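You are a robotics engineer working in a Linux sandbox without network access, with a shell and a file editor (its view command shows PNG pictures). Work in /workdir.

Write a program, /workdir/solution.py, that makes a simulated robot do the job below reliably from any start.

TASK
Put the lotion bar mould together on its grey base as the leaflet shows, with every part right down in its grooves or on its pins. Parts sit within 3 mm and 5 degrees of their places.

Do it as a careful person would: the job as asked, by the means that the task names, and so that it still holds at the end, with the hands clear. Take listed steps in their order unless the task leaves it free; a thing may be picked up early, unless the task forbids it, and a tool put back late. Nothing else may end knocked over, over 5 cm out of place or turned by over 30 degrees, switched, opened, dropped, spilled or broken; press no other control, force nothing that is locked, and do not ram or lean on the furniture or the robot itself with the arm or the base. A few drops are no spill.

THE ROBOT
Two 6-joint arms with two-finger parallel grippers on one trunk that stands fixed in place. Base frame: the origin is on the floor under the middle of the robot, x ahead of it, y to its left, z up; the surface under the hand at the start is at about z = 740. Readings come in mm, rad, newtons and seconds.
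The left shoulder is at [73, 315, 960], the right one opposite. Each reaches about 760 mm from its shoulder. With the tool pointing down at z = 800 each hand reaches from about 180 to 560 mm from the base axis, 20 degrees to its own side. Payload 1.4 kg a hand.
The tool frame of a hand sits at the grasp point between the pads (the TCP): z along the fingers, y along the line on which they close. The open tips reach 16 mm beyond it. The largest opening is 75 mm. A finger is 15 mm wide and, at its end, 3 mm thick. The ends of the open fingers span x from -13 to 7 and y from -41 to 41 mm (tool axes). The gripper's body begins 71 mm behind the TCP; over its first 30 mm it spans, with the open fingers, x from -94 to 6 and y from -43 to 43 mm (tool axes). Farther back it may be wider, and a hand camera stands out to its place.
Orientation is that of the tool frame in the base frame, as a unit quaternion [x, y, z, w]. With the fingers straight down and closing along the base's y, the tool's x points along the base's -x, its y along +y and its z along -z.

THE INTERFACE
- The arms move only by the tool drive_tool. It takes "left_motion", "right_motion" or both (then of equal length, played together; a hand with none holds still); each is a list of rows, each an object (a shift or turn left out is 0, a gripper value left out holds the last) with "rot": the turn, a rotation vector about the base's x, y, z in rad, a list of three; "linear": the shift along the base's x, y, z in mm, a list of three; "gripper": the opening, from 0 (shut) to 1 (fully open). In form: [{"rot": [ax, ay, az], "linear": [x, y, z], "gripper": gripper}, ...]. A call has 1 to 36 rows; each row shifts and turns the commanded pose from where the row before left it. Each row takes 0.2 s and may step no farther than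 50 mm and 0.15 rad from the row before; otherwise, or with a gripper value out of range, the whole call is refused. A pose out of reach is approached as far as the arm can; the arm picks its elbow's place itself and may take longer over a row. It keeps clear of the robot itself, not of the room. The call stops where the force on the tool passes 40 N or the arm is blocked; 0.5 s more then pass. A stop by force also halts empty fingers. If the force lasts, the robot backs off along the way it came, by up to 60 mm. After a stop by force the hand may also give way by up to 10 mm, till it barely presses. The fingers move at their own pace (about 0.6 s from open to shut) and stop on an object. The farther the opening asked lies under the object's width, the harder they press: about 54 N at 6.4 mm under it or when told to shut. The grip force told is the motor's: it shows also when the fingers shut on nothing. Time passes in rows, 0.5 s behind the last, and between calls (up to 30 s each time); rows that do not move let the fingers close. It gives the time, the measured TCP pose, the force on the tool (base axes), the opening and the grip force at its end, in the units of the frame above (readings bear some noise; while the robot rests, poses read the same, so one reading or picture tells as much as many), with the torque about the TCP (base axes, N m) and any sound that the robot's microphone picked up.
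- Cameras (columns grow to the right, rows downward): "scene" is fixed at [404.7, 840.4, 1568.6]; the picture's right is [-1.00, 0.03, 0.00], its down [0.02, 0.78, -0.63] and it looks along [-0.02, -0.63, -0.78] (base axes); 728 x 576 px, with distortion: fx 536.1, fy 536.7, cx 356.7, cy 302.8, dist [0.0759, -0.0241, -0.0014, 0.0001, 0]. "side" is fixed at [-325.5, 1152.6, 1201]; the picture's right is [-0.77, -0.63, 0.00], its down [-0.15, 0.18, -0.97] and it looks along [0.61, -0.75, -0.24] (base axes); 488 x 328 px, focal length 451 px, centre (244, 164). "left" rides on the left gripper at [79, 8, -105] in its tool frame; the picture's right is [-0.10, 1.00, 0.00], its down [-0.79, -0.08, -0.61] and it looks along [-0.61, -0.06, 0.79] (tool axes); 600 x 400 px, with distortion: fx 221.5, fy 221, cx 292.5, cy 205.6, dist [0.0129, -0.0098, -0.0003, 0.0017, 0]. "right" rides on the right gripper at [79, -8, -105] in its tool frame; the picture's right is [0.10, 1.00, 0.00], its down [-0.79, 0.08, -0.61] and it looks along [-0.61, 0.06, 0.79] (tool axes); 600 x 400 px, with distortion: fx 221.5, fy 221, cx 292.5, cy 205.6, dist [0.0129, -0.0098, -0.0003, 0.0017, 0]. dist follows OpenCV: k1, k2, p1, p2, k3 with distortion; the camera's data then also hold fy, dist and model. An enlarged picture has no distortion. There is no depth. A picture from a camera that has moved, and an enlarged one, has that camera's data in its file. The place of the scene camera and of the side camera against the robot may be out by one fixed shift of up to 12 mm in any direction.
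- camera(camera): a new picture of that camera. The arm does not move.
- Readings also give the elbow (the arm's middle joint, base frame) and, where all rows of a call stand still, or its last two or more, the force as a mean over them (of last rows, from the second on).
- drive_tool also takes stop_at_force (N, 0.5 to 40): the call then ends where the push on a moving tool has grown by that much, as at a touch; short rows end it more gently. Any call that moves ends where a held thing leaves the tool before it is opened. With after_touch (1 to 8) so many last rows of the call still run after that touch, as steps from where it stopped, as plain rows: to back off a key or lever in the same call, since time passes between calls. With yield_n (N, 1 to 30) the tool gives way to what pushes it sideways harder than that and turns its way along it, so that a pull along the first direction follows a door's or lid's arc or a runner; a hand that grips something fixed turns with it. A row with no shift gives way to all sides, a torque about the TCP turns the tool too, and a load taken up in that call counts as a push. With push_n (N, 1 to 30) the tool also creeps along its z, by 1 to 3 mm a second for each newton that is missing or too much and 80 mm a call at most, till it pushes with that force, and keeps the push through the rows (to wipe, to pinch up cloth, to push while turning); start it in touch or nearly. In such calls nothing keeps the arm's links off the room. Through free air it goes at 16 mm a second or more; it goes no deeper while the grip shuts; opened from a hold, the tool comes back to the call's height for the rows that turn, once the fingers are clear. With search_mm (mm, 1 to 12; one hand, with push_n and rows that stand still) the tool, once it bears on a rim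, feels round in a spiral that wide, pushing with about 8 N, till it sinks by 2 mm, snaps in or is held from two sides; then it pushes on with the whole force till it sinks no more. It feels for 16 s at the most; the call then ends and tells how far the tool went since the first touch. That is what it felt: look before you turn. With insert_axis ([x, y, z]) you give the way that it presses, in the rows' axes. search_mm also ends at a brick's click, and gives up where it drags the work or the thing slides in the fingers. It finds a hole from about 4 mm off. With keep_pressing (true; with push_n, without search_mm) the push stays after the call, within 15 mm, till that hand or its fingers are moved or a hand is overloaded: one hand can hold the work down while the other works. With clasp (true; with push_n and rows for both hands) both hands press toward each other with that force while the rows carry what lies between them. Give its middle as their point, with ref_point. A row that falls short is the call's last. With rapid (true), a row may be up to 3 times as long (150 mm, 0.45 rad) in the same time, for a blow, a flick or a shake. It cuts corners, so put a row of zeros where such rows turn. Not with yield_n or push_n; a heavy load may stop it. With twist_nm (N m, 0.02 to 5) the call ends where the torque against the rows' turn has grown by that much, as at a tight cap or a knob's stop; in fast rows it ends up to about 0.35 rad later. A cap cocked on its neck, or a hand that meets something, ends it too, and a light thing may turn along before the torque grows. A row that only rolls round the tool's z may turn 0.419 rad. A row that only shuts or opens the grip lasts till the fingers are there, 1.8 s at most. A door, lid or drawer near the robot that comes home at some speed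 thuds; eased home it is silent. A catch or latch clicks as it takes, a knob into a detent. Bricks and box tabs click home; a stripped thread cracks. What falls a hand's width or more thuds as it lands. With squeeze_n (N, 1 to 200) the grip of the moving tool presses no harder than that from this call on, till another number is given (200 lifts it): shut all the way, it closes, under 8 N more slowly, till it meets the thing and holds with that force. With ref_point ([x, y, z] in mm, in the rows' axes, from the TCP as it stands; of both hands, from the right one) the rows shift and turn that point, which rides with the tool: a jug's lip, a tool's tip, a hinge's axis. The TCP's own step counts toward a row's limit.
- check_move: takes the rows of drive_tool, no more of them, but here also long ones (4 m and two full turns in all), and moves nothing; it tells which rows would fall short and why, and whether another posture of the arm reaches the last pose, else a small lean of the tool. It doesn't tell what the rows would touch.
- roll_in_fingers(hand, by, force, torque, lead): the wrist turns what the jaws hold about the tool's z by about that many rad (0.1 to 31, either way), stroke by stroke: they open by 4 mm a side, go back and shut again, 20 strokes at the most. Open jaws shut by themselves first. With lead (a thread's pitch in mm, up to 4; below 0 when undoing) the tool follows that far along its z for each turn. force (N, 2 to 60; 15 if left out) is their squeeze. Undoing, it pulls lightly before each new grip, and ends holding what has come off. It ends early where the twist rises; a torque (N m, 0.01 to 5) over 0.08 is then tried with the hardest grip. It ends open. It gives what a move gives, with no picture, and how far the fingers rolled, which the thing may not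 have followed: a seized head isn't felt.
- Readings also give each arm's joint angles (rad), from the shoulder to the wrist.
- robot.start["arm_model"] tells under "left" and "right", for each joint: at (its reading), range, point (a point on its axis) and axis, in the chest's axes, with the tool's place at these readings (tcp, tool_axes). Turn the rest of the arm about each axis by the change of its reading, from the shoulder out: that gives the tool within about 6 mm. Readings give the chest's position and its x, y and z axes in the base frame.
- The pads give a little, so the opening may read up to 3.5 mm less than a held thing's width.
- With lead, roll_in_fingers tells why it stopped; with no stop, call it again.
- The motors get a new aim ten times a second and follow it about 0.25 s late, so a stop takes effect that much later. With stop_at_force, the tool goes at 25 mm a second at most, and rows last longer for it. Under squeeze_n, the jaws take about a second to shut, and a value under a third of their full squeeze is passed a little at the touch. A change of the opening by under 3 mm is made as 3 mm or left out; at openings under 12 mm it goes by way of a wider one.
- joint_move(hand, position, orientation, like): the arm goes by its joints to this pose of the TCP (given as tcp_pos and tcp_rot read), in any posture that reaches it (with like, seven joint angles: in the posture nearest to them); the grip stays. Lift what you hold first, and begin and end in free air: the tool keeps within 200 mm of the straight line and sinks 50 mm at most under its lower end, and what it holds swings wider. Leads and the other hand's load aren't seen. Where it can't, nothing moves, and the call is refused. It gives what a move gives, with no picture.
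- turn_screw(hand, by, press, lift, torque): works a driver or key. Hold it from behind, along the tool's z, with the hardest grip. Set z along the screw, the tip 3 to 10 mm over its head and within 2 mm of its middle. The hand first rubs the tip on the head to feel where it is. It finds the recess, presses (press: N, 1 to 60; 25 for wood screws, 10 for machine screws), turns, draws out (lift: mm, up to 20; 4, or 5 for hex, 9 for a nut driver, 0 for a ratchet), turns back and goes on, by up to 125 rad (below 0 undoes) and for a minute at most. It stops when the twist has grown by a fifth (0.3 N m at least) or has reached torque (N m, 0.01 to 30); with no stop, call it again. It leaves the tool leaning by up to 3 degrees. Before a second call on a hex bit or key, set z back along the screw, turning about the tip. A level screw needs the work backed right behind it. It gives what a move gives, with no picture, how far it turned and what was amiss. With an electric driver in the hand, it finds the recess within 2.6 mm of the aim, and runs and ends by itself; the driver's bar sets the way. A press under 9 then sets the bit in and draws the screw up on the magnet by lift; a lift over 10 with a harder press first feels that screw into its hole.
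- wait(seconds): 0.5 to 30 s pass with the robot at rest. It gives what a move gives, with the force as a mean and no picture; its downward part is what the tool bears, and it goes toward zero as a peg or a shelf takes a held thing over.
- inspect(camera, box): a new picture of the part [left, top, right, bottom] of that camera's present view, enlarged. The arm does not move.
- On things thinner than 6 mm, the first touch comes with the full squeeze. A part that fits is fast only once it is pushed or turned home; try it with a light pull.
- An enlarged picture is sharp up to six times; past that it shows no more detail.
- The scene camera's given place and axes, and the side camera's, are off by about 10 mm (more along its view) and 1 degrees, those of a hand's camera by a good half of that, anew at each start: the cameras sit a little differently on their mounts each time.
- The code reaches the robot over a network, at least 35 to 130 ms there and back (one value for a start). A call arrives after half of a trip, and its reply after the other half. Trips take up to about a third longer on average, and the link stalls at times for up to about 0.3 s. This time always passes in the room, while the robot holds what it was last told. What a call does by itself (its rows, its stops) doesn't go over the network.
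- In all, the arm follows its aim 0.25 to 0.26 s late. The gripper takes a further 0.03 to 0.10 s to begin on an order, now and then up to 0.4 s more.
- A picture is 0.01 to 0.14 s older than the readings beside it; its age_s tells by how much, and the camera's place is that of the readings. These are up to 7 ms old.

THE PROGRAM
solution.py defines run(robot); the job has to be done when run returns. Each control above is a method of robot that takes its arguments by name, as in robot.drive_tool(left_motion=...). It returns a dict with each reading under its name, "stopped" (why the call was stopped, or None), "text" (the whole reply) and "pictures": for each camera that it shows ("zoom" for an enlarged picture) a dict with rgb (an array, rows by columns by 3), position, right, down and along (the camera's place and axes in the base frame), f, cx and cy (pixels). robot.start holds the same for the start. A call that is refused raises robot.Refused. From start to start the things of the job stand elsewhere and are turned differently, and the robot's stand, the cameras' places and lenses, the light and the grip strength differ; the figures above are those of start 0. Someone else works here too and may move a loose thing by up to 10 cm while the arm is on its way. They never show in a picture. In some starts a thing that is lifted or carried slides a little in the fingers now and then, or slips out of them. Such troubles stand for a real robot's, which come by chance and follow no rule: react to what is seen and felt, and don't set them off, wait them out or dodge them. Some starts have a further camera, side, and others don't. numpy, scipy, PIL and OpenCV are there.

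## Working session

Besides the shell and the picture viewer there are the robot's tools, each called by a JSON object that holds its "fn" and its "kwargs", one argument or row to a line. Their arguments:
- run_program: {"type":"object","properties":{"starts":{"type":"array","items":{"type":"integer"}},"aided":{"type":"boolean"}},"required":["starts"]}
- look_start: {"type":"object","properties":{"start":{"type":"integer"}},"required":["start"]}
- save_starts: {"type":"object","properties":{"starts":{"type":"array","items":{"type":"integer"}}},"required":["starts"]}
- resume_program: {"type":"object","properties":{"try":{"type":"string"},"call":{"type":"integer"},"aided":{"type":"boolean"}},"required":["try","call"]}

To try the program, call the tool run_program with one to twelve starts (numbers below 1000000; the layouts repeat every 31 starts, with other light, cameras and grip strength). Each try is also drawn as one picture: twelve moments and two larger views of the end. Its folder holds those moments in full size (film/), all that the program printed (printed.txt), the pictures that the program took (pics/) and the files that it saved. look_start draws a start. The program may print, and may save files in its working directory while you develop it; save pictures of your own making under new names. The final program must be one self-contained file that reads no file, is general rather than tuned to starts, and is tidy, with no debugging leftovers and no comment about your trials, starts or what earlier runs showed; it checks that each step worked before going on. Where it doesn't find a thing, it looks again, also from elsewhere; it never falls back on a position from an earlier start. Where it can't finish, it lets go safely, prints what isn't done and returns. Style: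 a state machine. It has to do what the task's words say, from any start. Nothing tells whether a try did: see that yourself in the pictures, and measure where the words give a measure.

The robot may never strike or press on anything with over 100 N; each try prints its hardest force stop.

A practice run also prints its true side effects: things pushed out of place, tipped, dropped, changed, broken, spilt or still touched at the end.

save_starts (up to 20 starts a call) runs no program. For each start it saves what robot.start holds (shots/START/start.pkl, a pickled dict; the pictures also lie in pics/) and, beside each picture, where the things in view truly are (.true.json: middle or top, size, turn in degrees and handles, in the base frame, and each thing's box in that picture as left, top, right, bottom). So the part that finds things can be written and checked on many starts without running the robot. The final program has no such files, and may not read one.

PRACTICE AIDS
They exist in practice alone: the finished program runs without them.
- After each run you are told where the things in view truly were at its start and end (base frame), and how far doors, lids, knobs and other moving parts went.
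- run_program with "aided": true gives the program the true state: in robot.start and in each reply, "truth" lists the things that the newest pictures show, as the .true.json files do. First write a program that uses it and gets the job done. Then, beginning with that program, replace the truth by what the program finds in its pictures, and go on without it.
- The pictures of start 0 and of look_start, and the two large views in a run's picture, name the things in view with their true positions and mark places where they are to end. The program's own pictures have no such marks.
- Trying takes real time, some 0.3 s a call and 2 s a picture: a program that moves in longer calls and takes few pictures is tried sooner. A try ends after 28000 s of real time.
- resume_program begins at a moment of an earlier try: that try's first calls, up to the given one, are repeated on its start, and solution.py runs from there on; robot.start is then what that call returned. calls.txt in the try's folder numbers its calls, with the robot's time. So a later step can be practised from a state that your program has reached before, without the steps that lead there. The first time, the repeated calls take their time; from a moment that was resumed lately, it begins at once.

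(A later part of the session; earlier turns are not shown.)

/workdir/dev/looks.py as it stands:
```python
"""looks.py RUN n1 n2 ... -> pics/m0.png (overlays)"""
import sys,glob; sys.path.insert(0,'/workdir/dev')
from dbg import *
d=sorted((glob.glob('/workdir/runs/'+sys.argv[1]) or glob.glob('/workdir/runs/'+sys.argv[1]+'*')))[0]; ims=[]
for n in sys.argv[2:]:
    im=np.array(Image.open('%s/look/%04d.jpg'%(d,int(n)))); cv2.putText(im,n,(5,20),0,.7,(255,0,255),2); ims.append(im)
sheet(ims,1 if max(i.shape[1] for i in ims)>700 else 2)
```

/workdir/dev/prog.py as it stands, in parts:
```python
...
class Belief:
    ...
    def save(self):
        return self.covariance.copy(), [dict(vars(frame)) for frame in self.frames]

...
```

{"fn": "run_program", "kwargs": {
  "starts": [1,3,4,6,7,8,10,11]
}}

```text
start 1: the program ran to its end; ended at 1714 s after 812 calls; force stops 0; side effects: none; picture: runs/032_start1/film.png
truly, at the start (base frame, mm): corner post middle [474.0, 372.0, 782.0], turned -90.0 degrees; corner post middle [474.0, 324.0, 782.0], turned -90.0 degrees; corner post middle [530.0, 372.0, 782.0], turned -90.0 degrees; corner post middle [530.0, 324.0, 782.0], turned -90.0 degrees; mould wall middle [502.0, 274.0, 770.0], turned 0.0 degrees; mould wall middle [502.0, 225.0, 770.0], turned 0.0 degrees; mould wall middle [502.0, 176.0, 770.0], turned 0.0 degrees; mould wall middle [502.0, 127.0, 770.0], turned 0.0 degrees; teal divider middle [502.0, -167.0, 770.0], turned 0.0 degrees; teal divider middle [502.0, -263.0, 770.0], turned 0.0 degrees; pink divider middle [502.0, -215.0, 770.0], turned 0.0 degrees; pink divider middle [502.0, -311.0, 770.0], turned 0.0 degrees; lock bar middle [502.0, -361.0, 762.0], turned 0.0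 degrees; lock bar middle [502.0, -411.0, 762.0], turned 0.0 degrees; mould base middle [502.0, -20.0, 759.0], turned -90.0 degrees; mould kit board middle [487.0, -20.0, 750.0], turned -90.0 degrees
truly, at the end (base frame, mm): corner post middle [410.0, -107.0, 790.0], turned 180.0 degrees; corner post middle [584.0, -109.0, 790.0], turned -90.0 degrees; corner post middle [411.0, 67.0, 790.0], turned -90.0 degrees; corner post middle [585.0, 65.0, 790.0], turned -90.0 degrees; mould wall middle [411.0, -20.0, 790.0], turned -90.0 degrees; mould wall middle [498.0, 66.0, 790.0], turned -1.0 degrees; mould wall middle [497.0, -107.0, 790.0], turned 0.0 degrees; mould wall middle [584.0, -22.0, 790.0], turned -90.0 degrees; teal divider middle [543.0, -56.0, 813.0], turned 56.0 degrees; teal divider middle [502.0, -263.0, 770.0], turned 0.0 degrees; pink divider middle [502.0, -215.0, 770.0], turned 0.0 degrees; pink divider middle [502.0, -311.0, 770.0], turned 0.0 degrees; lock bar middle [502.0, -361.0, 762.0], turned 0.0 degrees; lock bar middle [502.0, -411.0, 762.0], turned 0.0 degrees
Trouble in state fit: slipped
Trouble in state search: a teal divider is missing
Trouble in state search: a teal divider is missing
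Trouble in state search: a teal divider is missing
Not done: 2 of 2 teal dividers are not in place.
Not done: 2 of 2 pink dividers are not in place.
Not done: 2 of 2 lock bars are not in place.
calls 812 state None seated 8 real 2425 {'inspect': 322, 'drive_tool': 1037}

start 3: the program ran to its end; ended at 824 s after 571 calls; force stops 0; side effects: none; picture: runs/032_start3/film.png
truly, at the start (base frame, mm): corner post middle [524.0, 472.0, 782.0], turned -90.0 degrees; corner post middle [524.0, 424.0, 782.0], turned -90.0 degrees; corner post middle [580.0, 472.0, 782.0], turned -90.0 degrees; corner post middle [580.0, 424.0, 782.0], turned -90.0 degrees; mould wall middle [552.0, 374.0, 770.0], turned 0.0 degrees; mould wall middle [487.0, 571.0, 761.0], turned 144.0 degrees; mould wall middle [552.0, 276.0, 770.0], turned 0.0 degrees; mould wall middle [491.0, 213.0, 770.0], turned 177.0 degrees; teal divider middle [552.0, -67.0, 770.0], turned 0.0 degrees; teal divider middle [552.0, -163.0, 770.0], turned 0.0 degrees; pink divider middle [552.0, -115.0, 770.0], turned 0.0 degrees; pink divider middle [552.0, -211.0, 770.0], turned 0.0 degrees; lock bar middle [552.0, -261.0, 762.0], turned 0.0 degrees; lock bar middle [552.0, -311.0, 762.0], turned 0.0 degrees
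truly, at the end (base frame, mm): corner post middle [604.0, 106.0, 790.0], turned -100.0 degrees; corner post middle [432.0, 136.0, 790.0], turned 80.0 degrees; corner post middle [486.0, 168.0, 777.0], turned -145.0 degrees; corner post middle [581.0, 424.0, 782.0], turned -90.0 degrees; mould wall middle [553.0, 390.0, 762.0], turned 0.0 degrees; mould wall middle [487.0, 571.0, 761.0], turned 144.0 degrees; mould wall middle [564.0, 329.0, 770.0], turned -10.0 degrees; mould wall middle [507.0, 323.0, 770.0], turned 170.0 degrees; teal divider middle [553.0, -67.0, 770.0], turned 0.0 degrees; teal divider middle [553.0, -163.0, 770.0], turned 0.0 degrees; pink divider middle [553.0, -115.0, 770.0], turned 0.0 degrees; pink divider middle [553.0, -211.0, 770.0], turned 0.0 degrees; lock bar middle [553.0, -261.0, 762.0], turned 0.0 degrees; lock bar middle [553.0, -311.0, 762.0], turned 0.0 degrees
Trouble in state fit: slipped
Trouble in state fit: slipped
Trouble in state set_down: the corner post does not come to rest
Trouble in state survey: the pictures do not match the kit
Trouble in state set_down: the corner post does not come to rest
Trouble in state set_down: the corner post does not come to rest
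Trouble in state set_down: the corner post does not come to rest
Trouble in state set_down: the corner post does not come to rest
Trouble in state set_down: the corner post does not come to rest
Trouble in state set_down: the corner post does not come to rest
Trouble in state set_down: the corner post does not come to rest
Trouble in state set_down: the corner post does not come to rest
Trouble in state set_down: the corner post does not come to rest
Trouble in state set_down: the corner post does not come to rest
Not done: 2 of 4 corner posts are not in place.
Not done: 4 of 4 walls are not in place.
Not done: 2 of 2 teal dividers are not in place.
Not done: 2 of 2 pink dividers are not in place.
Not done: 2 of 2 lock bars are not in place.
calls 571 state None seated 2 real 1897 {'inspect': 267, 'drive_tool': 758}

start 4: the program ran to its end; ended at 1078 s after 855 calls; force stops 0; side effects: none; picture: runs/032_start4/film.png
truly, at the start (base frame, mm): corner post middle [474.0, 472.0, 782.0], turned -90.0 degrees; corner post middle [474.0, 424.0, 782.0], turned -90.0 degrees; corner post middle [530.0, 472.0, 782.0], turned -90.0 degrees; corner post middle [530.0, 424.0, 782.0], turned -90.0 degrees; mould wall middle [502.0, 374.0, 770.0], turned 0.0 degrees; mould wall middle [502.0, 325.0, 770.0], turned 0.0 degrees; mould wall middle [502.0, 276.0, 770.0], turned 0.0 degrees; mould wall middle [502.0, 227.0, 770.0], turned 0.0 degrees; teal divider middle [502.0, -67.0, 770.0], turned 0.0 degrees; teal divider middle [502.0, -163.0, 770.0], turned 0.0 degrees; pink divider middle [502.0, -115.0, 770.0], turned 0.0 degrees; pink divider middle [502.0, -211.0, 770.0], turned 0.0 degrees; lock bar middle [502.0, -261.0, 762.0],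 turned 0.0 degrees; lock bar middle [502.0, -311.0, 762.0], turned 0.0 degrees
truly, at the end (base frame, mm): corner post middle [411.0, -10.0, 790.0], turned -179.0 degrees; corner post middle [586.0, -7.0, 790.0], turned -179.0 degrees; corner post middle [582.0, 167.0, 790.0], turned -88.0 degrees; corner post middle [408.0, 164.0, 790.0], turned -179.0 degrees; mould wall middle [409.0, 78.0, 790.0], turned -89.0 degrees; mould wall middle [499.0, -8.0, 790.0], turned 1.0 degrees; mould wall middle [495.0, 166.0, 790.0], turned 1.0 degrees; mould wall middle [584.0, 80.0, 790.0], turned -89.0 degrees; teal divider middle [469.0, 78.0, 790.0], turned 91.0 degrees; teal divider middle [492.0, -144.0, 759.0], turned 0.0 degrees; pink divider middle [502.0, -114.0, 770.0], turned 0.0 degrees; pink divider middle [502.0, -211.0, 770.0], turned 0.0 degrees; lock bar middle [502.0, -261.0, 762.0], turned 0.0 degrees; lock bar middle [502.0, -311.0, 762.0], turned 0.0 degrees
Trouble in state fit: slipped
Trouble in state fit: slipped
Trouble in state fit: slipped
Trouble in state fit: slipped
Trouble in state fit: slipped
Trouble in state choose: no hand can bring a teal divider to its place
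Trouble in state choose: no hand can bring a teal divider to its place
Trouble in state choose: no hand can bring a teal divider to its place
Trouble in state choose: no hand can bring a teal divider to its place
Trouble in state choose: no hand can bring a teal divider to its place
Trouble in state choose: no hand can bring a teal divider to its place
Trouble in state choose: no hand can bring a teal divider to its place
Trouble in state choose: no hand can bring a teal divider to its place
Trouble in state choose: no hand can bring a teal divider to its place
Trouble in state choose: no hand can bring a teal divider to its place
Trouble in state choose: no hand can bring a teal divider to its place
Trouble in state choose: no hand can bring a teal divider to its place
Trouble in state choose: no hand can bring a teal divider to its place
Not done: 1 of 2 teal dividers are not in place.
Not done: 2 of 2 pink dividers are not in place.
Not done: 2 of 2 lock bars are not in place.
calls 855 state None seated 9 real 1866 {'inspect': 432, 'drive_tool': 820}

start 6: the program ran to its end; ended at 1178 s after 988 calls; force stops 0; side effects: none; picture: runs/032_start6/film.png
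truly, at the start (base frame, mm): corner post middle [474.0, 422.0, 782.0], turned -90.0 degrees; corner post middle [474.0, 374.0, 782.0], turned -90.0 degrees; corner post middle [530.0, 422.0, 782.0], turned -90.0 degrees; corner post middle [530.0, 374.0, 782.0], turned -90.0 degrees; mould wall middle [502.0, 324.0, 770.0], turned 0.0 degrees; mould wall middle [540.0, 523.0, 761.0], turned 174.0 degrees; mould wall middle [502.0, 226.0, 770.0], turned 0.0 degrees; mould wall middle [534.0, 172.0, 770.0], turned 167.0 degrees; teal divider middle [502.0, -117.0, 770.0], turned 0.0 degrees; teal divider middle [502.0, -213.0, 770.0], turned 0.0 degrees; pink divider middle [502.0, -165.0, 770.0], turned 0.0 degrees; pink divider middle [502.0, -261.0, 770.0], turned 0.0 degrees; lock bar middle [502.0, -311.0, 762.0], turned 0.0 degrees; lock bar middle [502.0, -361.0, 762.0], turned 0.0 degrees
truly, at the end (base frame, mm): corner post middle [583.0, 115.0, 790.0], turned -90.0 degrees; corner post middle [583.0, -59.0, 790.0], turned -90.0 degrees; corner post middle [409.0, 115.0, 790.0], turned 180.0 degrees; corner post middle [409.0, -59.0, 790.0], turned -90.0 degrees; mould wall middle [496.0, 115.0, 790.0], turned 0.0 degrees; mould wall middle [409.0, 28.0, 790.0], turned 90.0 degrees; mould wall middle [496.0, -59.0, 790.0], turned 0.0 degrees; mould wall middle [584.0, 28.0, 790.0], turned 90.0 degrees; teal divider middle [523.0, 28.0, 790.0], turned 90.0 degrees; teal divider middle [469.0, 28.0, 790.0], turned -90.0 degrees; pink divider middle [496.0, 55.0, 790.0], turned 0.0 degrees; pink divider middle [496.0, 1.0, 790.0], turned 0.0 degrees; lock bar middle [584.0, 28.0, 816.0], turned 90.0 degrees; lock bar middle [409.0, 28.0, 816.0], turned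 90.0 degrees
Trouble in state fit: slipped
Trouble in state fit: the move was stopped: stopped in row 7 (left hand): the held thing left the tool; the commanded pose is now the measured one
Trouble in state fit: slipped
Trouble in state fit: slipped
Trouble in state fit: slipped
Trouble in state fit: slipped
The mould is put together.
calls 988 state None seated 14 real 2057 {'inspect': 368, 'drive_tool': 1100}

start 7: the program ran to its end; ended at 1032 s after 840 calls; force stops 0; side effects: none; picture: runs/032_start7/film.png
truly, at the start (base frame, mm): corner post middle [424.0, 522.0, 782.0], turned -90.0 degrees; corner post middle [424.0, 474.0, 782.0], turned -90.0 degrees; corner post middle [480.0, 522.0, 782.0], turned -90.0 degrees; corner post middle [480.0, 474.0, 782.0], turned -90.0 degrees; mould wall middle [452.0, 424.0, 770.0], turned 0.0 degrees; mould wall middle [452.0, 375.0, 770.0], turned 0.0 degrees; mould wall middle [452.0, 326.0, 770.0], turned 0.0 degrees; mould wall middle [452.0, 277.0, 770.0], turned 0.0 degrees; teal divider middle [452.0, -17.0, 770.0], turned 0.0 degrees; teal divider middle [452.0, -113.0, 770.0], turned 0.0 degrees; pink divider middle [452.0, -65.0, 770.0], turned 0.0 degrees; pink divider middle [452.0, -161.0, 770.0], turned 0.0 degrees; lock bar middle [452.0, -211.0, 762.0], turned 0.0 degrees; lock bar middle [452.0, -261.0, 762.0], turned 0.0 degrees; mould base middle [452.0, 130.0, 759.0], turned -90.0 degrees; mould kit board middle [437.0, 130.0, 750.0], turned -90.0 degrees
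truly, at the end (base frame, mm): corner post middle [358.0, 215.0, 790.0], turned -179.0 degrees; corner post middle [535.0, 44.0, 790.0], turned -89.0 degrees; corner post middle [532.0, 218.0, 790.0], turned -89.0 degrees; corner post middle [361.0, 41.0, 790.0], turned -89.0 degrees; mould wall middle [448.0, 42.0, 790.0], turned 1.0 degrees; mould wall middle [359.0, 129.0, 790.0], turned -89.0 degrees; mould wall middle [444.0, 217.0, 790.0], turned 1.0 degrees; mould wall middle [534.0, 131.0, 790.0], turned -89.0 degrees; teal divider middle [473.0, 130.0, 790.0], turned -89.0 degrees; teal divider middle [419.0, 130.0, 790.0], turned 91.0 degrees; pink divider middle [445.0, 157.0, 790.0], turned 1.0 degrees; pink divider middle [456.0, 5.0, 758.0], turned 0.0 degrees; lock bar middle [452.0, -211.0, 762.0], turned 0.0 degrees; lock bar middle [452.0, -261.0, 762.0], turned 0.0 degrees
Trouble in state fit: slipped
Trouble in state fit: slipped
Trouble in state fit: slipped
Trouble in state choose: no hand can bring a pink divider to its place
Trouble in state choose: no hand can bring a pink divider to its place
Trouble in state choose: no hand can bring a pink divider to its place
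Trouble in state choose: no hand can bring a pink divider to its place
Trouble in state choose: no hand can bring a pink divider to its place
Trouble in state choose: no hand can bring a pink divider to its place
Trouble in state choose: no hand can bring a pink divider to its place
Trouble in state choose: no hand can bring a pink divider to its place
Trouble in state choose: no hand can bring a pink divider to its place
Trouble in state choose: no hand can bring a pink divider to its place
Trouble in state choose: no hand can bring a pink divider to its place
Trouble in state choose: no hand can bring a pink divider to its place
Trouble in state choose: no hand can bring a pink divider to its place
Not done: 1 of 2 pink dividers are not in place.
Not done: 2 of 2 lock bars are not in place.
calls 840 state None seated 11 real 1966 {'inspect': 387, 'drive_tool': 873}

start 8: the program ran to its end; ended at 856 s after 426 calls; force stops 0; side effects: none; picture: runs/032_start8/film.png
truly, at the start (base frame, mm): corner post middle [524.0, 372.0, 782.0], turned -90.0 degrees; corner post middle [524.0, 324.0, 782.0], turned -90.0 degrees; corner post middle [580.0, 372.0, 782.0], turned -90.0 degrees; corner post middle [580.0, 324.0, 782.0], turned -90.0 degrees; mould wall middle [552.0, 274.0, 770.0], turned 0.0 degrees; mould wall middle [676.0, 382.0, 770.0], turned 35.0 degrees; mould wall middle [552.0, 176.0, 770.0], turned 0.0 degrees; mould wall middle [552.0, 127.0, 770.0], turned 0.0 degrees; teal divider middle [552.0, -167.0, 770.0], turned 0.0 degrees; teal divider middle [552.0, -263.0, 770.0], turned 0.0 degrees; pink divider middle [552.0, -215.0, 770.0], turned 0.0 degrees; pink divider middle [552.0, -311.0, 770.0], turned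 0.0 degrees; lock bar middle [552.0, -361.0, 762.0], turned 0.0 degrees; lock bar middle [552.0, -411.0, 762.0], turned 0.0 degrees
truly, at the end (base frame, mm): corner post middle [524.0, 372.0, 782.0], turned -90.0 degrees; corner post middle [630.0, -109.0, 790.0], turned -91.0 degrees; corner post middle [580.0, 372.0, 782.0], turned -90.0 degrees; corner post middle [499.0, 107.0, 757.0], turned -102.0 degrees; mould wall middle [552.0, 274.0, 770.0], turned 0.0 degrees; mould wall middle [676.0, 382.0, 770.0], turned 35.0 degrees; mould wall middle [552.0, 176.0, 770.0], turned 0.0 degrees; mould wall middle [552.0, 127.0, 770.0], turned 0.0 degrees; teal divider middle [552.0, -167.0, 770.0], turned 0.0 degrees; teal divider middle [552.0, -263.0, 770.0], turned 0.0 degrees; pink divider middle [552.0, -215.0, 770.0], turned 0.0 degrees; pink divider middle [552.0, -311.0, 770.0], turned 0.0 degrees; lock bar middle [552.0, -361.0, 762.0], turned 0.0 degrees; lock bar middle [552.0, -411.0, 762.0], turned 0.0 degrees
Trouble in state fit: slipped
Trouble in state choose: no hand can bring a corner post to its place
Trouble in state choose: no hand can bring a corner post to its place
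Trouble in state choose: no hand can bring a corner post to its place
Trouble in state choose: no hand can bring a corner post to its place
Trouble in state choose: no hand can bring a corner post to its place
Trouble in state choose: no hand can bring a corner post to its place
Trouble in state choose: no hand can bring a corner post to its place
Trouble in state choose: no hand can bring a corner post to its place
Trouble in state choose: no hand can bring a corner post to its place
Trouble in state choose: no hand can bring a corner post to its place
Trouble in state choose: no hand can bring a corner post to its place
Trouble in state choose: no hand can bring a corner post to its place
Trouble in state choose: no hand can bring a corner post to its place
Not done: 3 of 4 corner posts are not in place.
Not done: 4 of 4 walls are not in place.
Not done: 2 of 2 teal dividers are not in place.
Not done: 2 of 2 pink dividers are not in place.
Not done: 2 of 2 lock bars are not in place.
calls 426 state None seated 1 real 1450 {'inspect': 194, 'drive_tool': 473}

start 10: the program ran to its end; ended at 495 s after 376 calls; force stops 0; side effects: none; picture: runs/032_start10/film.png
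truly, at the start (base frame, mm): corner post middle [474.0, 422.0, 782.0], turned -90.0 degrees; corner post middle [474.0, 374.0, 782.0], turned -90.0 degrees; corner post middle [530.0, 422.0, 782.0], turned -90.0 degrees; corner post middle [530.0, 374.0, 782.0], turned -90.0 degrees; mould wall middle [502.0, 324.0, 770.0], turned 0.0 degrees; mould wall middle [502.0, 275.0, 770.0], turned 0.0 degrees; mould wall middle [502.0, 226.0, 770.0], turned 0.0 degrees; mould wall middle [502.0, 177.0, 770.0], turned 0.0 degrees; teal divider middle [502.0, -117.0, 770.0], turned 0.0 degrees; teal divider middle [502.0, -213.0, 770.0], turned 0.0 degrees; pink divider middle [502.0, -165.0, 770.0], turned 0.0 degrees; pink divider middle [502.0, -261.0, 770.0], turned 0.0 degrees; lock bar middle [502.0, -311.0, 762.0], turned 0.0 degrees; lock bar middle [502.0, -361.0, 762.0], turned 0.0 degrees
truly, at the end (base frame, mm): corner post middle [416.0, -57.0, 790.0], turned -90.0 degrees; corner post middle [590.0, -57.0, 790.0], turned -90.0 degrees; corner post middle [530.0, 422.0, 782.0], turned -90.0 degrees; corner post middle [458.0, 197.0, 757.0], turned -107.0 degrees; mould wall middle [502.0, 324.0, 770.0], turned 0.0 degrees; mould wall middle [502.0, 275.0, 770.0], turned 0.0 degrees; mould wall middle [502.0, 228.0, 770.0], turned -3.0 degrees; mould wall middle [502.0, 176.0, 770.0], turned 2.0 degrees; teal divider middle [502.0, -117.0, 770.0], turned 0.0 degrees; teal divider middle [502.0, -213.0, 770.0], turned 0.0 degrees; pink divider middle [502.0, -165.0, 770.0], turned 0.0 degrees; pink divider middle [502.0, -261.0, 770.0], turned 0.0 degrees; lock bar middle [502.0, -311.0, 762.0], turned 0.0 degrees; lock bar middle [502.0, -361.0, 762.0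], turned 0.0 degrees
Trouble in state fit: slipped
Trouble in state fit: slipped
Trouble in state choose: no hand can bring a corner post to its place
Trouble in state choose: no hand can bring a corner post to its place
Trouble in state choose: no hand can bring a corner post to its place
Trouble in state choose: no hand can bring a corner post to its place
Trouble in state choose: no hand can bring a corner post to its place
Trouble in state choose: no hand can bring a corner post to its place
Trouble in state choose: no hand can bring a corner post to its place
Trouble in state choose: no hand can bring a corner post to its place
Trouble in state choose: no hand can bring a corner post to its place
Trouble in state choose: no hand can bring a corner post to its place
Trouble in state choose: no hand can bring a corner post to its place
Trouble in state choose: no hand can bring a corner post to its place
Trouble in state choose: no hand can bring a corner post to its place
Not done: 2 of 4 corner posts are not in place.
Not done: 4 of 4 walls are not in place.
Not done: 2 of 2 teal dividers are not in place.
Not done: 2 of 2 pink dividers are not in place.
Not done: 2 of 2 lock bars are not in place.
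calls 376 state None seated 2 real 970 {'inspect': 248, 'drive_tool': 323}

start 11: the program ran to its end; ended at 1130 s after 898 calls; force stops 0; side effects: none; picture: runs/032_start11/film.png
truly, at the start (base frame, mm): corner post middle [474.0, 422.0, 782.0], turned -90.0 degrees; corner post middle [474.0, 374.0, 782.0], turned -90.0 degrees; corner post middle [530.0, 422.0, 782.0], turned -90.0 degrees; corner post middle [530.0, 374.0, 782.0], turned -90.0 degrees; mould wall middle [502.0, 324.0, 770.0], turned 0.0 degrees; mould wall middle [502.0, 275.0, 770.0], turned 0.0 degrees; mould wall middle [502.0, 226.0, 770.0], turned 0.0 degrees; mould wall middle [502.0, 177.0, 770.0], turned 0.0 degrees; teal divider middle [502.0, -117.0, 770.0], turned 0.0 degrees; teal divider middle [502.0, -213.0, 770.0], turned 0.0 degrees; pink divider middle [502.0, -165.0, 770.0], turned 0.0 degrees; pink divider middle [502.0, -261.0, 770.0], turned 0.0 degrees; lock bar middle [502.0, -311.0, 762.0], turned 0.0 degrees; lock bar middle [502.0, -361.0, 762.0], turned 0.0 degrees
truly, at the end (base frame, mm): corner post middle [585.0, 117.0, 790.0], turned -90.0 degrees; corner post middle [585.0, -58.0, 790.0], turned -90.0 degrees; corner post middle [410.0, 116.0, 790.0], turned 0.0 degrees; corner post middle [411.0, -58.0, 790.0], turned -90.0 degrees; mould wall middle [410.0, 29.0, 790.0], turned -90.0 degrees; mould wall middle [497.0, 117.0, 790.0], turned 0.0 degrees; mould wall middle [498.0, -58.0, 790.0], turned 0.0 degrees; mould wall middle [585.0, 29.0, 790.0], turned -90.0 degrees; teal divider middle [525.0, 30.0, 790.0], turned 91.0 degrees; teal divider middle [471.0, 30.0, 790.0], turned -90.0 degrees; pink divider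 middle [488.0, -95.0, 759.0], turned 0.0 degrees; pink divider middle [502.0, -261.0, 770.0], turned 0.0 degrees; lock bar middle [502.0, -311.0, 762.0], turned 0.0 degrees; lock bar middle [502.0, -361.0, 762.0], turned 0.0 degrees
Trouble in state fit: slipped
Trouble in state fit: slipped
Trouble in state fit: slipped
Trouble in state fit: slipped
Trouble in state choose: no hand can bring a pink divider to its place
Trouble in state choose: no hand can bring a pink divider to its place
Trouble in state choose: no hand can bring a pink divider to its place
Trouble in state choose: no hand can bring a pink divider to its place
Trouble in state choose: no hand can bring a pink divider to its place
Trouble in state choose: no hand can bring a pink divider to its place
Trouble in state choose: no hand can bring a pink divider to its place
Trouble in state choose: no hand can bring a pink divider to its place
Trouble in state choose: no hand can bring a pink divider to its place
Trouble in state choose: no hand can bring a pink divider to its place
Trouble in state choose: no hand can bring a pink divider to its place
Trouble in state choose: no hand can bring a pink divider to its place
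Trouble in state choose: no hand can bring a pink divider to its place
Not done: 2 of 2 pink dividers are not in place.
Not done: 2 of 2 lock bars are not in place.
calls 898 state None seated 10 real 1967 {'inspect': 379, 'drive_tool': 908}
```

```bash
cd /workdir/dev && grep -B8 "left the tool" ../runs/032_start6/log.txt | grep -E "STATE pick|left the tool" | cut -c1-120; for s in 1 3 4 6 7 8 10 11; do echo "== $s"; grep -E "STATE (pick|set_down|hand_over)|PRINT|DROP" ../runs/032_start$s/log.txt | sed -E 's/ +/ /g; s/t=[0-9]+ real=[0-9]+//' | awk '/DROP/{f=1;print $1,$2,$3,$4,$5,$6;next} /slipped/{next} f&&/STATE pick/{print; f=0; next} /hand_over|PRINT/{if($0~/no hand|to rest/&&k++)next; print}' | sed -E 's/seat \([^)]*\)//; s/STATE //' | cut -c1-170; done
```

```text
[390] STATE pick t=465 real=907 left wall at (-0.0 294.6 0.1 | 0.2 -0.1 -0.0) seat (0.0 87.0 20.0 | 0.0 0.0 0.0) cost 0 
[407] STOPPED stopped in row 7 (left hand): the held thing left the tool; the commanded pose is now the measured one
[407] PRINT Trouble in state fit: the move was stopped: stopped in row 7 (left hand): the held thing left the tool; the 
== 1
[490] DROP teal divider 19 20
[585] PRINT Trouble in state search: a teal divider is missing
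[679] PRINT Trouble in state search: a teal divider is missing
[776] PRINT Trouble in state search: a teal divider is missing
[812] PRINT Not done: 2 of 2 teal dividers are not in place.
[812] PRINT Not done: 2 of 2 pink dividers are not in place.
[812] PRINT Not done: 2 of 2 lock bars are not in place.
== 3
[77] DROP corner post 12 19
[105] pick  left corner post at (6.9 216.5 9.0 | -76.9 64.4 76.0)  cost 50 approach (-15.6 1.8 33.2 | -86.4 8.3 146.8) open 32 depth 11
[244] DROP corner post 12 13
[272] pick  left corner post at (24.1 383.4 17.5 | 125.4 4.4 -125.0)  cost 97 approach (-11.2 -0.0 33.2 | 91.4 0.0 -155.1) open 30 depth 15
[300] PRINT Trouble in state set_down: the corner post does not come to rest
[305] PRINT Trouble in state survey: the pictures do not match the kit
[571] PRINT Not done: 2 of 4 corner posts are not in place.
[571] PRINT Not done: 4 of 4 walls are not in place.
[571] PRINT Not done: 2 of 2 teal dividers are not in place.
[571] PRINT Not done: 2 of 2 pink dividers are not in place.
[571] PRINT Not done: 2 of 2 lock bars are not in place.
== 4
[73] DROP corner post 12 13
[89] pick  left corner post at (-18.0 316.4 0.1 | 0.3 -0.3 89.9)  cost 8 approach (-6.9 0.0 48.3 | 0.0 -24.0 0.0) open 30 depth 34
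[147] DROP corner post 15 16
[169] pick  left corner post at (-25.3 284.7 6.3 | 50.3 51.7 -77.8)  cost 39 approach (-11.2 0.0 43.2 | 91.4 0.0 -155.1) open 30 depth 15
[255] DROP corner post 12 13
[271] pick  left corner post at (-3.3 336.0 17.3 | -63.2 73.3 63.4)  cost 60 approach (-14.0 -0.0 12.4 | 137.9 0.0 -115.7) open 30 depth 11
[290] hand_over  (371.4 -57.2 902.0 | 61.8 -107.1 35.7) cost 38
[525] hand_over  (355.7 -63.3 907.0 | -36.9 137.7 -41.8) cost 39
[603] DROP teal divider 20 21
[628] pick  left teal divider at (-57.8 -44.4 64.2 | -80.8 -47.8 47.5)  cost 54 approach (1.8 -10.7 21.0 | 90.0 -0.0 -0.0) open 56 depth 7
[642] hand_over  (369.5 81.2 904.9 | 96.0 -96.0 14.6) cost 38
[705] DROP teal divider 13 14
[721] PRINT Trouble in state choose: no hand can bring a teal divider to its place
[855] PRINT Not done: 1 of 2 teal dividers are not in place.
[855] PRINT Not done: 2 of 2 pink dividers are not in place.
[855] PRINT Not done: 2 of 2 lock bars are not in place.
== 6
[193] DROP corner post 19 26
[209] pick  left corner post at (-156.8 84.9 28.1 | 89.5 53.7 -89.8)  cost 95 approach (-13.3 -0.0 25.2 | 127.3 0.0 -127.3) open 30 depth 11
[256] hand_over  (422.9 57.0 905.6 | -90.7 90.7 52.4) cost 35
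[407] PRINT Trouble in state fit: the move was stopped: stopped in row 7 (left hand): the held thing left the tool; the commanded pose is now the measured one
[534] DROP teal divider 8 9
[550] pick  right teal divider at (-0.2 -145.3 7.8 | 8.1 0.1 178.4)  cost 0 approach (17.2 -0.0 40.8 | 28.2 -0.0 177.8) open 18 depth 17
[611] DROP teal divider 17 18
[627] pick  right teal divider at (-83.6 -64.5 64.3 | -79.5 -50.5 50.3)  cost 55 approach (23.0 -12.0 21.0 | 89.8 -7.9 -7.9) open 56 depth 7
[641] hand_over  (354.4 -76.7 907.2 | 36.9 137.7 41.8) cost 38
[742] DROP pink divider 18 19
[758] pick  left pink divider at (-74.3 -38.8 64.1 | 89.9 -3.0 -3.0)  cost 60 approach (-49.0 16.0 21.0 | -89.8 -7.9 7.9) open 56 depth 3
[773] hand_over  (358.8 -60.0 906.4 | 0.0 148.7 -53.3) cost 36
[836] DROP lock bar 16 17
[852] pick  right lock bar at (16.7 -121.5 10.6 | 155.3 90.3 0.2)  cost 19 approach (-42.2 -0.0 -9.3 | 174.3 0.0 -45.1) open 32 depth 9
[988] PRINT The mould is put together.
== 7
[171] DROP corner post 7 14
[199] pick  left corner post at (-30.0 433.9 -0.7 | -89.0 53.1 83.9)  cost 73 approach (-14.6 -0.0 10.0 | 115.7 0.0 -137.9) open 30 depth 11
[212] hand_over  (310.9 -59.1 906.3 | 69.2 -119.8 28.7) cost 56
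[542] DROP teal divider 13 20
[558] pick  left teal divider at (-13.7 -128.1 14.2 | 89.0 14.2 14.3)  cost 59 approach (-3.8 12.9 21.0 | -89.0 -15.7 15.7) open 56 depth 7
[576] hand_over  (295.3 -63.3 906.6 | -36.9 137.7 -41.8) cost 40
[684] DROP pink divider 16 17
[712] PRINT Trouble in state choose: no hand can bring a pink divider to its place
[840] PRINT Not done: 1 of 2 pink dividers are not in place.
[840] PRINT Not done: 2 of 2 lock bars are not in place.
== 8
[152] DROP corner post 18 19
[180] PRINT Trouble in state choose: no hand can bring a corner post to its place
[426] PRINT Not done: 3 of 4 corner posts are not in place.
[426] PRINT Not done: 4 of 4 walls are not in place.
[426] PRINT Not done: 2 of 2 teal dividers are not in place.
[426] PRINT Not done: 2 of 2 pink dividers are not in place.
[426] PRINT Not done: 2 of 2 lock bars are not in place.
== 10
[113] DROP corner post 20 21
[135] pick  right corner post at (-86.7 137.2 9.2 | 123.8 5.6 -123.8)  cost 49 approach (-11.0 0.0 53.4 | 78.9 0.0 -161.8) open 30 depth 15
[227] DROP corner post 17 18
[243] PRINT Trouble in state choose: no hand can bring a corner post to its place
[376] PRINT Not done: 2 of 4 corner posts are not in place.
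[376] PRINT Not done: 4 of 4 walls are not in place.
[376] PRINT Not done: 2 of 2 teal dividers are not in place.
[376] PRINT Not done: 2 of 2 pink dividers are not in place.
[376] PRINT Not done: 2 of 2 lock bars are not in place.
== 11
[150] DROP corner post 4 5
[172] pick  left corner post at (49.0 309.5 8.1 | -30.8 85.9 32.1)  cost 97 approach (-15.8 0.0 38.8 | 0.0 -119.0 0.0) open 30 depth 11
[223] hand_over  (369.8 -57.2 902.5 | 61.8 -107.1 35.7) cost 35
[305] DROP corner post 17 18
[339] pick  right corner post at (-61.6 195.9 49.3 | 79.3 50.8 -62.5)  cost 51 approach (-15.6 0.0 45.4 | 78.9 0.0 -161.8) open 30 depth 11
[647] DROP teal divider 19 20
[671] pick  left teal divider at (-111.9 -9.6 44.0 | -86.6 -44.9 65.8)  cost 54 approach (-1.8 -10.7 21.0 | 0.0 127.3 -127.3) open 56 depth 7
[685] hand_over  (353.9 -63.3 907.2 | -36.9 137.7 -41.8) cost 38
[749] DROP pink divider 12 13
[765] PRINT Trouble in state choose: no hand can bring a pink divider to its place
[898] PRINT Not done: 2 of 2 pink dividers are not in place.
[898] PRINT Not done: 2 of 2 lock bars are not in place.
```

```bash
cd /workdir/dev && for s in 4 7 11 8 10; do grep -E "guess" ../runs/032_start$s/log.txt | tail -1 | cut -c1-150; ls ../runs/032_start$s/look/*guess* | tail -1; done; python3 - <<'EOF'
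from PIL import Image
import glob, numpy as np
ims=[]
for s in (4,7,11,8,10):
    f=sorted(glob.glob('/workdir/runs/032_start%d/look/*guess*'%s))[-1]
    im=Image.open(f); im=im.crop((max(0,im.width-800),0,im.width,300)); ims.append(np.array(im.resize((640,240))))
ims.append(ims[0]*0)
Image.fromarray(np.concatenate([np.concatenate(ims[i:i+2],1) for i in (0,2,4)],0)).save('/workdir/pics/m0.png')
EOF
```

```text
[721]   guess teal divider near [ -19. -158.] score 14.3 match 0.95 par 66 (-10.1 -243.7 19.3 | -114.6 0.1 0.0) mid [ -10. -225.   11.]
../runs/032_start4/look/0721_guess10.jpg
[712]   guess pink divider near [ 90. -80.] score 9.7 match 0.86 par 44 (4.4 -106.3 1.8 | 68.6 -0.1 0.0) mid [   4. -126.    9.]
../runs/032_start7/look/0712_guess11.jpg
[765]   guess pink divider near [-33. -95.] score 14.0 match 0.93 par 66 (-14.4 -144.9 17.2 | 0.9 147.5 102.2) mid [ -14. -125.   10.]
../runs/032_start11/look/0765_guess9.jpg
[390]   guess wall near [  0. 196.] score 16.4 match 0.76 par 39 (-0.1 195.9 0.4 | -0.2 0.0 -0.0) mid [ -0. 196.  21.]
../runs/032_start8/look/0390_guess5.jpg
[243]   guess corner post near [-126.  119.] score 6.4 match 0.64 par 42 (-76.8 174.6 11.0 | -5.6 91.5 -32.7) mid [-45. 165.  11.]
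../runs/032_start10/look/0243_guess1.jpg
```

View /workdir/pics/m0.png

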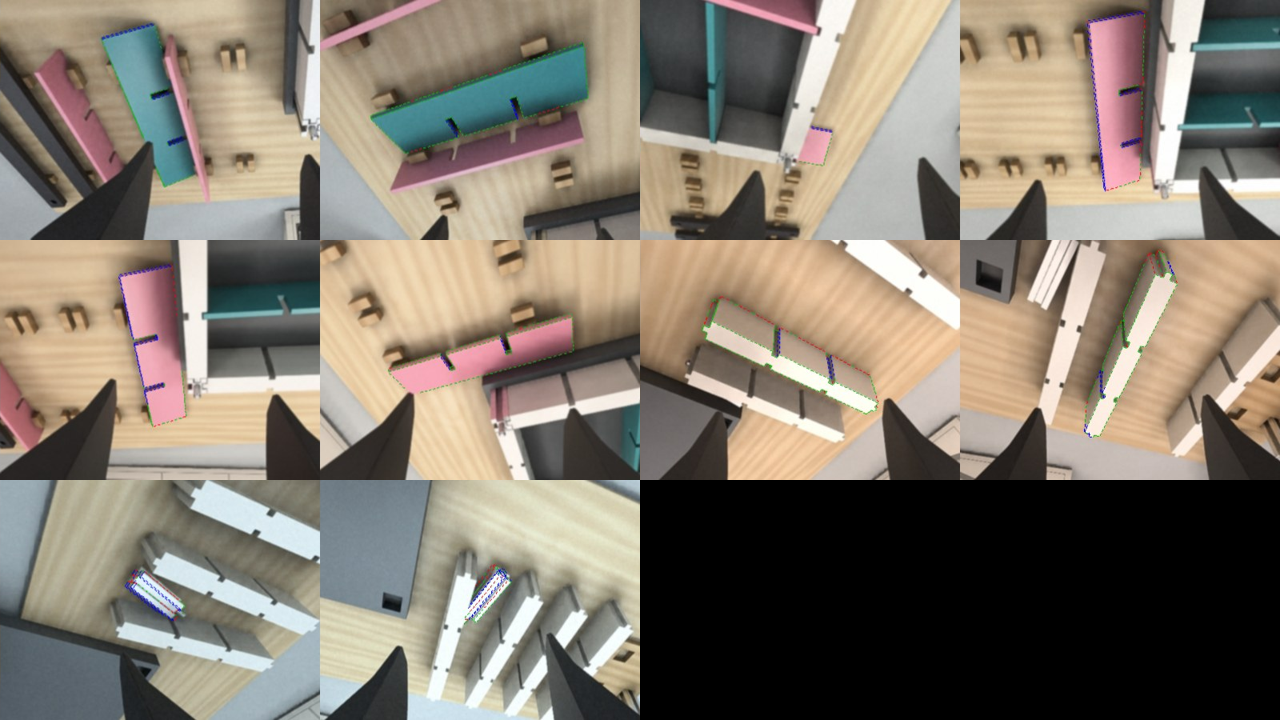

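```bash
cd /workdir/dev && awk '{n=substr($1,2,length($1)-2)+0} n>=268&&n<=345' ../runs/032_start3/log.txt | sed -E 's/ +/ /g' | cut -c1-200 | head -36; ls ../runs/032_start3/look | awk '$1>="0280"&&$1<="0312"' | tr '\n' ' '
```

```text
[269] look l be0.93/101 bd0.73/310 ct0.56/102 ct0.77/11 wl0.85/187 wl0.69/160 wl0.82/133 wl0.53/193 tr0.97/18 tip [ 77.4 339.4 137.1] w74.4
[269] guess corner post near [ 11. 310.] score 8.4 match 0.79 par 40 (23.9 383.6 18.0 | 125.5 4.6 -124.7) mid [-10. 381. 18.]
[272] look l bd0.80/216 ct0.46/93 wl0.81/91 wl0.72/181 wl0.98/222 tip [ 73.3 338.4 144.5] w74.4
[272] guess corner post near [ 11. 310.] score 9.3 match 0.81 par 59 (24.1 383.4 17.5 | 125.4 4.4 -125.0) mid [ -9. 381. 17.]
[272] STATE choose t=449 real=1111 
[272] STATE pick t=449 real=1232 left corner post at (24.1 383.4 17.5 | 125.4 4.4 -125.0) seat (-87.0 87.0 8.0 | 0.0 0.0 0.0) cost 97 approach (-11.2 -0.0 33.2 | 91.4 0.0 -155.1) open 30 depth 15
[275] look l bd0.58/472 ct0.34/69 ct0.73/379 wl0.97/11 wl0.69/117 wl0.78/166 wl0.92/302 tip [100.1 383.7 100.2] w30.2
[278] look l bd0.52/471 ct0.87/126 ct0.75/309 wl0.85/70 wl0.74/169 wl0.78/377 tip [103. 384.2 38.5] w30.2
[281] look l bd0.80/446 ct0.91/63 ct0.76/304 wl0.89/57 wl0.85/160 wl0.80/337 tip [103.5 384.4 13.8] w30.2
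[284] look l bd0.30/475 ct0.83/149 ct0.70/234 wl0.92/57 wl0.92/157 wl0.81/346 tip [102.8 384.2 13.2] w15.1
[285] STATE route t=494 real=1262 
[285] STATE set_down t=494 real=1262 (-40.0 0.0 19.8 | -0.0 0.0 45.0) cost 58
[288] look l be0.93/293 bd0.80/240 ct0.78/24 ct0.75/232 wl0.63/208 wl0.64/45 wl0.90/45 wl0.74/43 tr0.94/79 pr0.95/81 tr0.92/23 tip [-35.5 5.6 124.1] w15.1
[291] look l be0.52/275 bd0.79/244 ct0.72/47 ct0.75/234 wl0.69/262 wl0.72/52 wl0.82/45 wl0.73/47 tr0.94/71 pr0.95/70 tr0.93/92 pr0.94/21 tip [-32.7 -17.8 115.4] w15.1
[294] look l be0.44/270 bd0.76/252 ct0.72/55 ct0.75/235 wl0.58/259 wl0.81/51 wl0.86/47 wl0.75/48 tr0.93/70 pr0.89/70 tr0.95/86 pr0.93/22 tip [-32.9 -18.5 114.6] w14.9
[297] look l be0.91/201 bd0.80/254 ct0.59/10 ct0.67/25 ct0.77/237 wl0.72/171 wl0.89/38 wl0.72/53 wl0.68/48 tr0.91/72 pr0.93/69 tr0.90/84 pr0.93/29 tip [-37.9 -21.1 107. ] w15.1
[300] look l be0.88/219 bd0.75/242 ct0.69/47 ct0.78/236 wl0.76/175 wl0.77/44 wl0.90/49 wl0.73/44 tr0.96/73 pr0.89/79 tr0.87/104 pr0.91/22 tip [-38.6 -21.6 108.2] w15.1
[300] PRINT Trouble in state set_down: the corner post does not come to rest
[300] STATE recover t=522 real=1321 
[301] STATE survey t=524 real=1325 
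[305] look s FAIL be0.88/219 bd0.75/242 ct0.69/47 ct0.78/236 wl0.76/175 wl0.77/44 wl0.90/49 wl0.73/44 tr0.96/73 pr0.89/79 tr0.87/104 pr0.91/22
[305] PRINT Trouble in state survey: the pictures do not match the kit
[305] STATE recover t=534 real=1343 
[306] STATE find_kit t=536 real=1345 
[307] locate scene True be0.64/102 bd0.87/180 wl0.05/32 wl0.03/34 wl0.79/77 wl0.75/54 tr0.98/23 pr0.96/12 tr0.92/13 pr0.90/12 lr0.97/31
[307] STATE survey t=536 real=1346 
[309] look s be0.32/386 bd0.86/540 ct0.78/64 ct0.40/116 ct0.35/67 wl0.01/149 wl0.02/157 wl0.80/124 wl0.61/245 tr0.99/43 pr0.97/14 tr0.93/13 pr0.91/12 lr0.97/31
[311] look s be0.45/272 bd0.88/458 ct0.36/64 wl0.74/263 tr0.98/23 pr0.97/12 tr0.93/13 pr0.83/12 lr0.97/31
[313] look s be0.60/174 bd0.91/369 ct0.80/82 ct0.76/149 tr0.99/125 pr0.94/44 tr0.97/51 pr0.83/38 lr0.62/66 lr0.95/169
[315] look s be0.48/433 bd0.89/369 ct0.84/78 ct0.55/32 ct0.72/122 tr0.98/89 pr0.85/41 tr0.97/48 pr0.83/36 lr0.52/46 lr0.81/78
[315] STATE choose t=536 real=1356 
[315] STATE route t=536 real=1356 
[315] STATE set_down t=536 real=1357 (-40.0 -45.0 19.8 | 0.0 0.0 -90.0) cost 73
[318] look l be0.80/171 bd0.78/233 ct0.80/168 ct0.58/33 ct0.77/237 tr0.99/27 pr0.84/15 tr0.98/11 lr0.97/35 tip [-41.4 -40.8 119.6] w15.1
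[321] look l be0.88/210 bd0.83/204 ct0.82/276 ct0.76/55 ct0.84/225 tr0.99/43 pr0.93/18 tr0.97/10 tip [-37.1 -44.3 69.8] w15.1
[324] look l be0.88/215 bd0.82/207 ct0.82/279 ct0.69/49 ct0.85/229 tr0.96/43 pr0.84/15 tr0.98/11 tip [-37.2 -44.4 69.5] w15.1
0281.jpg 0284.jpg 0288.jpg 0291.jpg 0294.jpg 0297.jpg 0300.jpg 0305.jpg 0305.pkl 0307.jpg 0307.pkl 0309.jpg 0309.pkl 0311.jpg 0311.pkl 
```

```bash
cd /workdir/dev && python3 looks.py 032_start3 288 294 321
```

```text
(no output)
```

View /workdir/pics/m0.png

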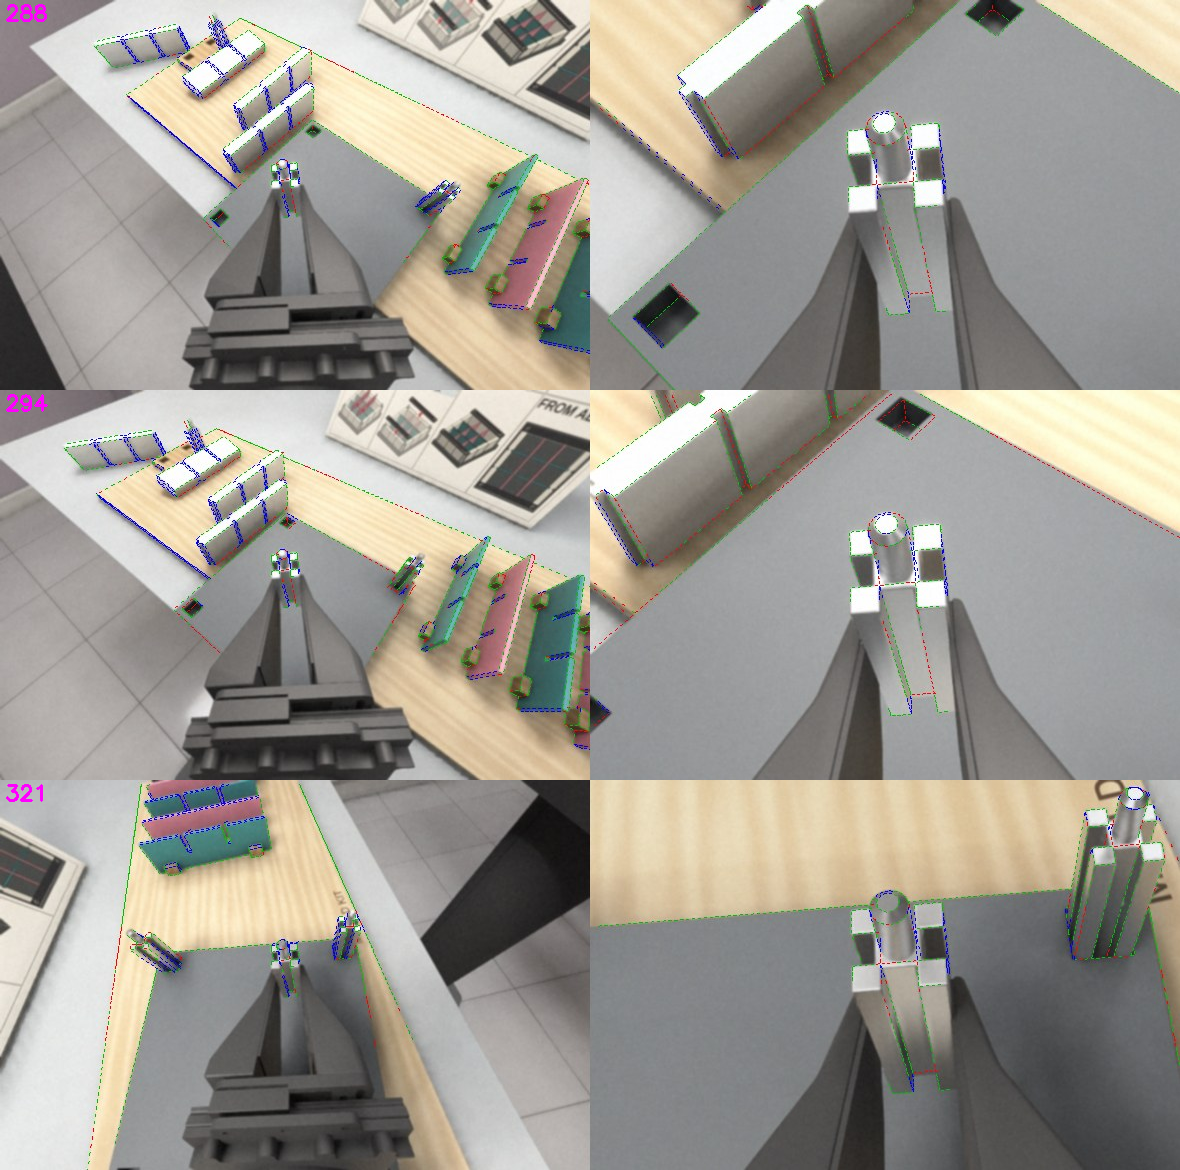

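```bash
cd /workdir/dev && awk '{n=substr($1,2,length($1)-2)+0} n>=488&&n<=530' ../runs/032_start1/log.txt | sed -E 's/ +/ /g' | cut -c1-200 | head -24; python3 - <<'EOF'
from PIL import Image
import glob, numpy as np
fs=sorted(glob.glob('/workdir/runs/032_start1/look/*guess*'))[:3]
print(fs)
ims=[np.array(Image.open(f).convert('RGB')) for f in fs]
w=max(i.shape[1] for i in ims)
Image.fromarray(np.concatenate([np.pad(i,((0,0),(0,w-i.shape[1]),(0,0))) for i in ims[:2]],0)).save('/workdir/pics/m0.png')
EOF
```

```text
[488] STATE route t=459 real=809 
[488] STATE fit t=459 real=809 
[490] DROP teal divider 19 20 (-65.7 -33.1 97.3 | -0.7 2.3 71.6)
[490] PRINT Trouble in state fit: slipped
[490] STATE recover t=465 real=815 
[491] STATE survey t=466 real=816 
[494] look s be0.92/168 bd0.83/615 ct0.91/46 ct0.86/11 wl0.54/48 wl0.67/29 wl0.97/227 wl0.92/26 pr0.89/21 pr0.68/13 lr0.80/21 lr1.00/44
[496] look s be0.92/135 bd0.79/679 ct0.89/38 wl0.53/11 wl0.67/29 wl0.96/200 wl0.99/20 pr0.88/21 pr0.74/13 lr0.80/21 lr1.00/44
[498] look s be0.82/59 bd0.90/511 ct0.81/26 ct0.89/29 wl0.48/63 wl0.62/235 wl0.86/25 wl0.95/59 pr0.97/162 tr0.99/116 pr0.90/64 lr0.89/94 lr0.82/199
[500] look s be0.93/243 bd0.90/490 ct0.78/25 ct0.94/47 ct0.82/34 ct0.94/73 wl0.59/74 wl0.63/223 wl0.98/234 wl0.95/89 pr0.96/121 tr0.99/36 pr0.91/29 lr0.80/21 lr1.00/44
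[500] STATE choose t=471 real=826 
[500] STATE search t=471 real=826 
[503] look r bd0.81/403 ct0.71/29 ct0.90/12 wl0.26/154 wl0.71/277 wl0.89/324 wl1.00/124 pr0.92/94 tr0.96/96 pr0.89/31 lr0.92/60 lr0.88/67 tip [ -6.4 -29.9 136.6] w75.0
[503] guess teal divider near [-66. -33.] score 0.0 match 0.00 par 52 (-78.8 -41.9 47.5 | 80.8 43.4 42.4) mid [-62. -54. 48.]
[506] look r be0.56/236 bd0.78/206 ct0.76/78 ct0.87/10 ct0.79/132 ct0.79/11 wl0.60/168 wl0.79/291 wl0.99/113 wl0.96/213 tip [ 26.5 -79.5 141.7] w75.0
[506] guess teal divider near [-66. -33.] score 1.4 match 0.43 par 90 (-15.5 0.2 64.2 | -82.2 -43.8 43.8) mid [-33. 12. 64.]
[509] look r be0.67/38 bd0.81/411 ct0.61/28 ct0.69/109 ct0.74/23 wl0.39/114 wl0.70/108 wl0.82/205 wl0.96/318 pr0.78/47 tr0.86/69 pr0.86/53 lr0.77/82 lr0.89/105 tip [-30.6 -72.9 138.4] w75.0
[509] guess teal divider near [-90. -80.] score 1.9 match 0.43 par 90 (-15.7 -0.1 64.2 | -82.1 -44.0 43.8) mid [-33. 12. 64.]
[512] look r be0.62/199 bd0.81/379 ct0.70/26 ct0.72/93 wl0.40/103 wl0.81/288 wl0.92/78 wl0.89/86 pr0.94/184 tr0.99/17 tip [ -0.1 -126.9 139.7] w75.0
[512] guess teal divider near [-90. -80.] score 1.1 match 0.39 par 97 (-15.8 -0.3 64.1 | -82.0 -43.8 43.8) mid [-33. 11. 64.]
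[516] look l be0.73/176 bd0.86/118 ct0.60/41 ct0.70/73 wl0.47/76 wl0.63/34 wl0.97/244 wl0.91/43 tip [ 2.9 171.2 139.9] w74.7
[516] guess teal divider near [-90. 120.] score 4.3 match 0.52 par 97 (-15.5 -0.0 64.0 | -82.2 -43.6 43.8) mid [-33. 12. 64.]
[520] look r be0.64/87 bd0.85/96 ct0.78/109 ct0.89/14 ct0.74/15 ct0.78/27 wl0.66/177 wl0.73/309 wl0.97/140 wl0.89/201 tip [ 65.6 -39.2 141.6] w75.0
[520] guess teal divider near [-90. 120.] score 0.9 match 0.45 par 97 (-14.2 2.2 64.1 | -82.1 -43.7 43.8) mid [-32. 14. 64.]
['/workdir/runs/032_start1/look/0503_guess8.jpg', '/workdir/runs/032_start1/look/0506_guess8.jpg', '/workdir/runs/032_start1/look/0509_guess8.jpg']
```

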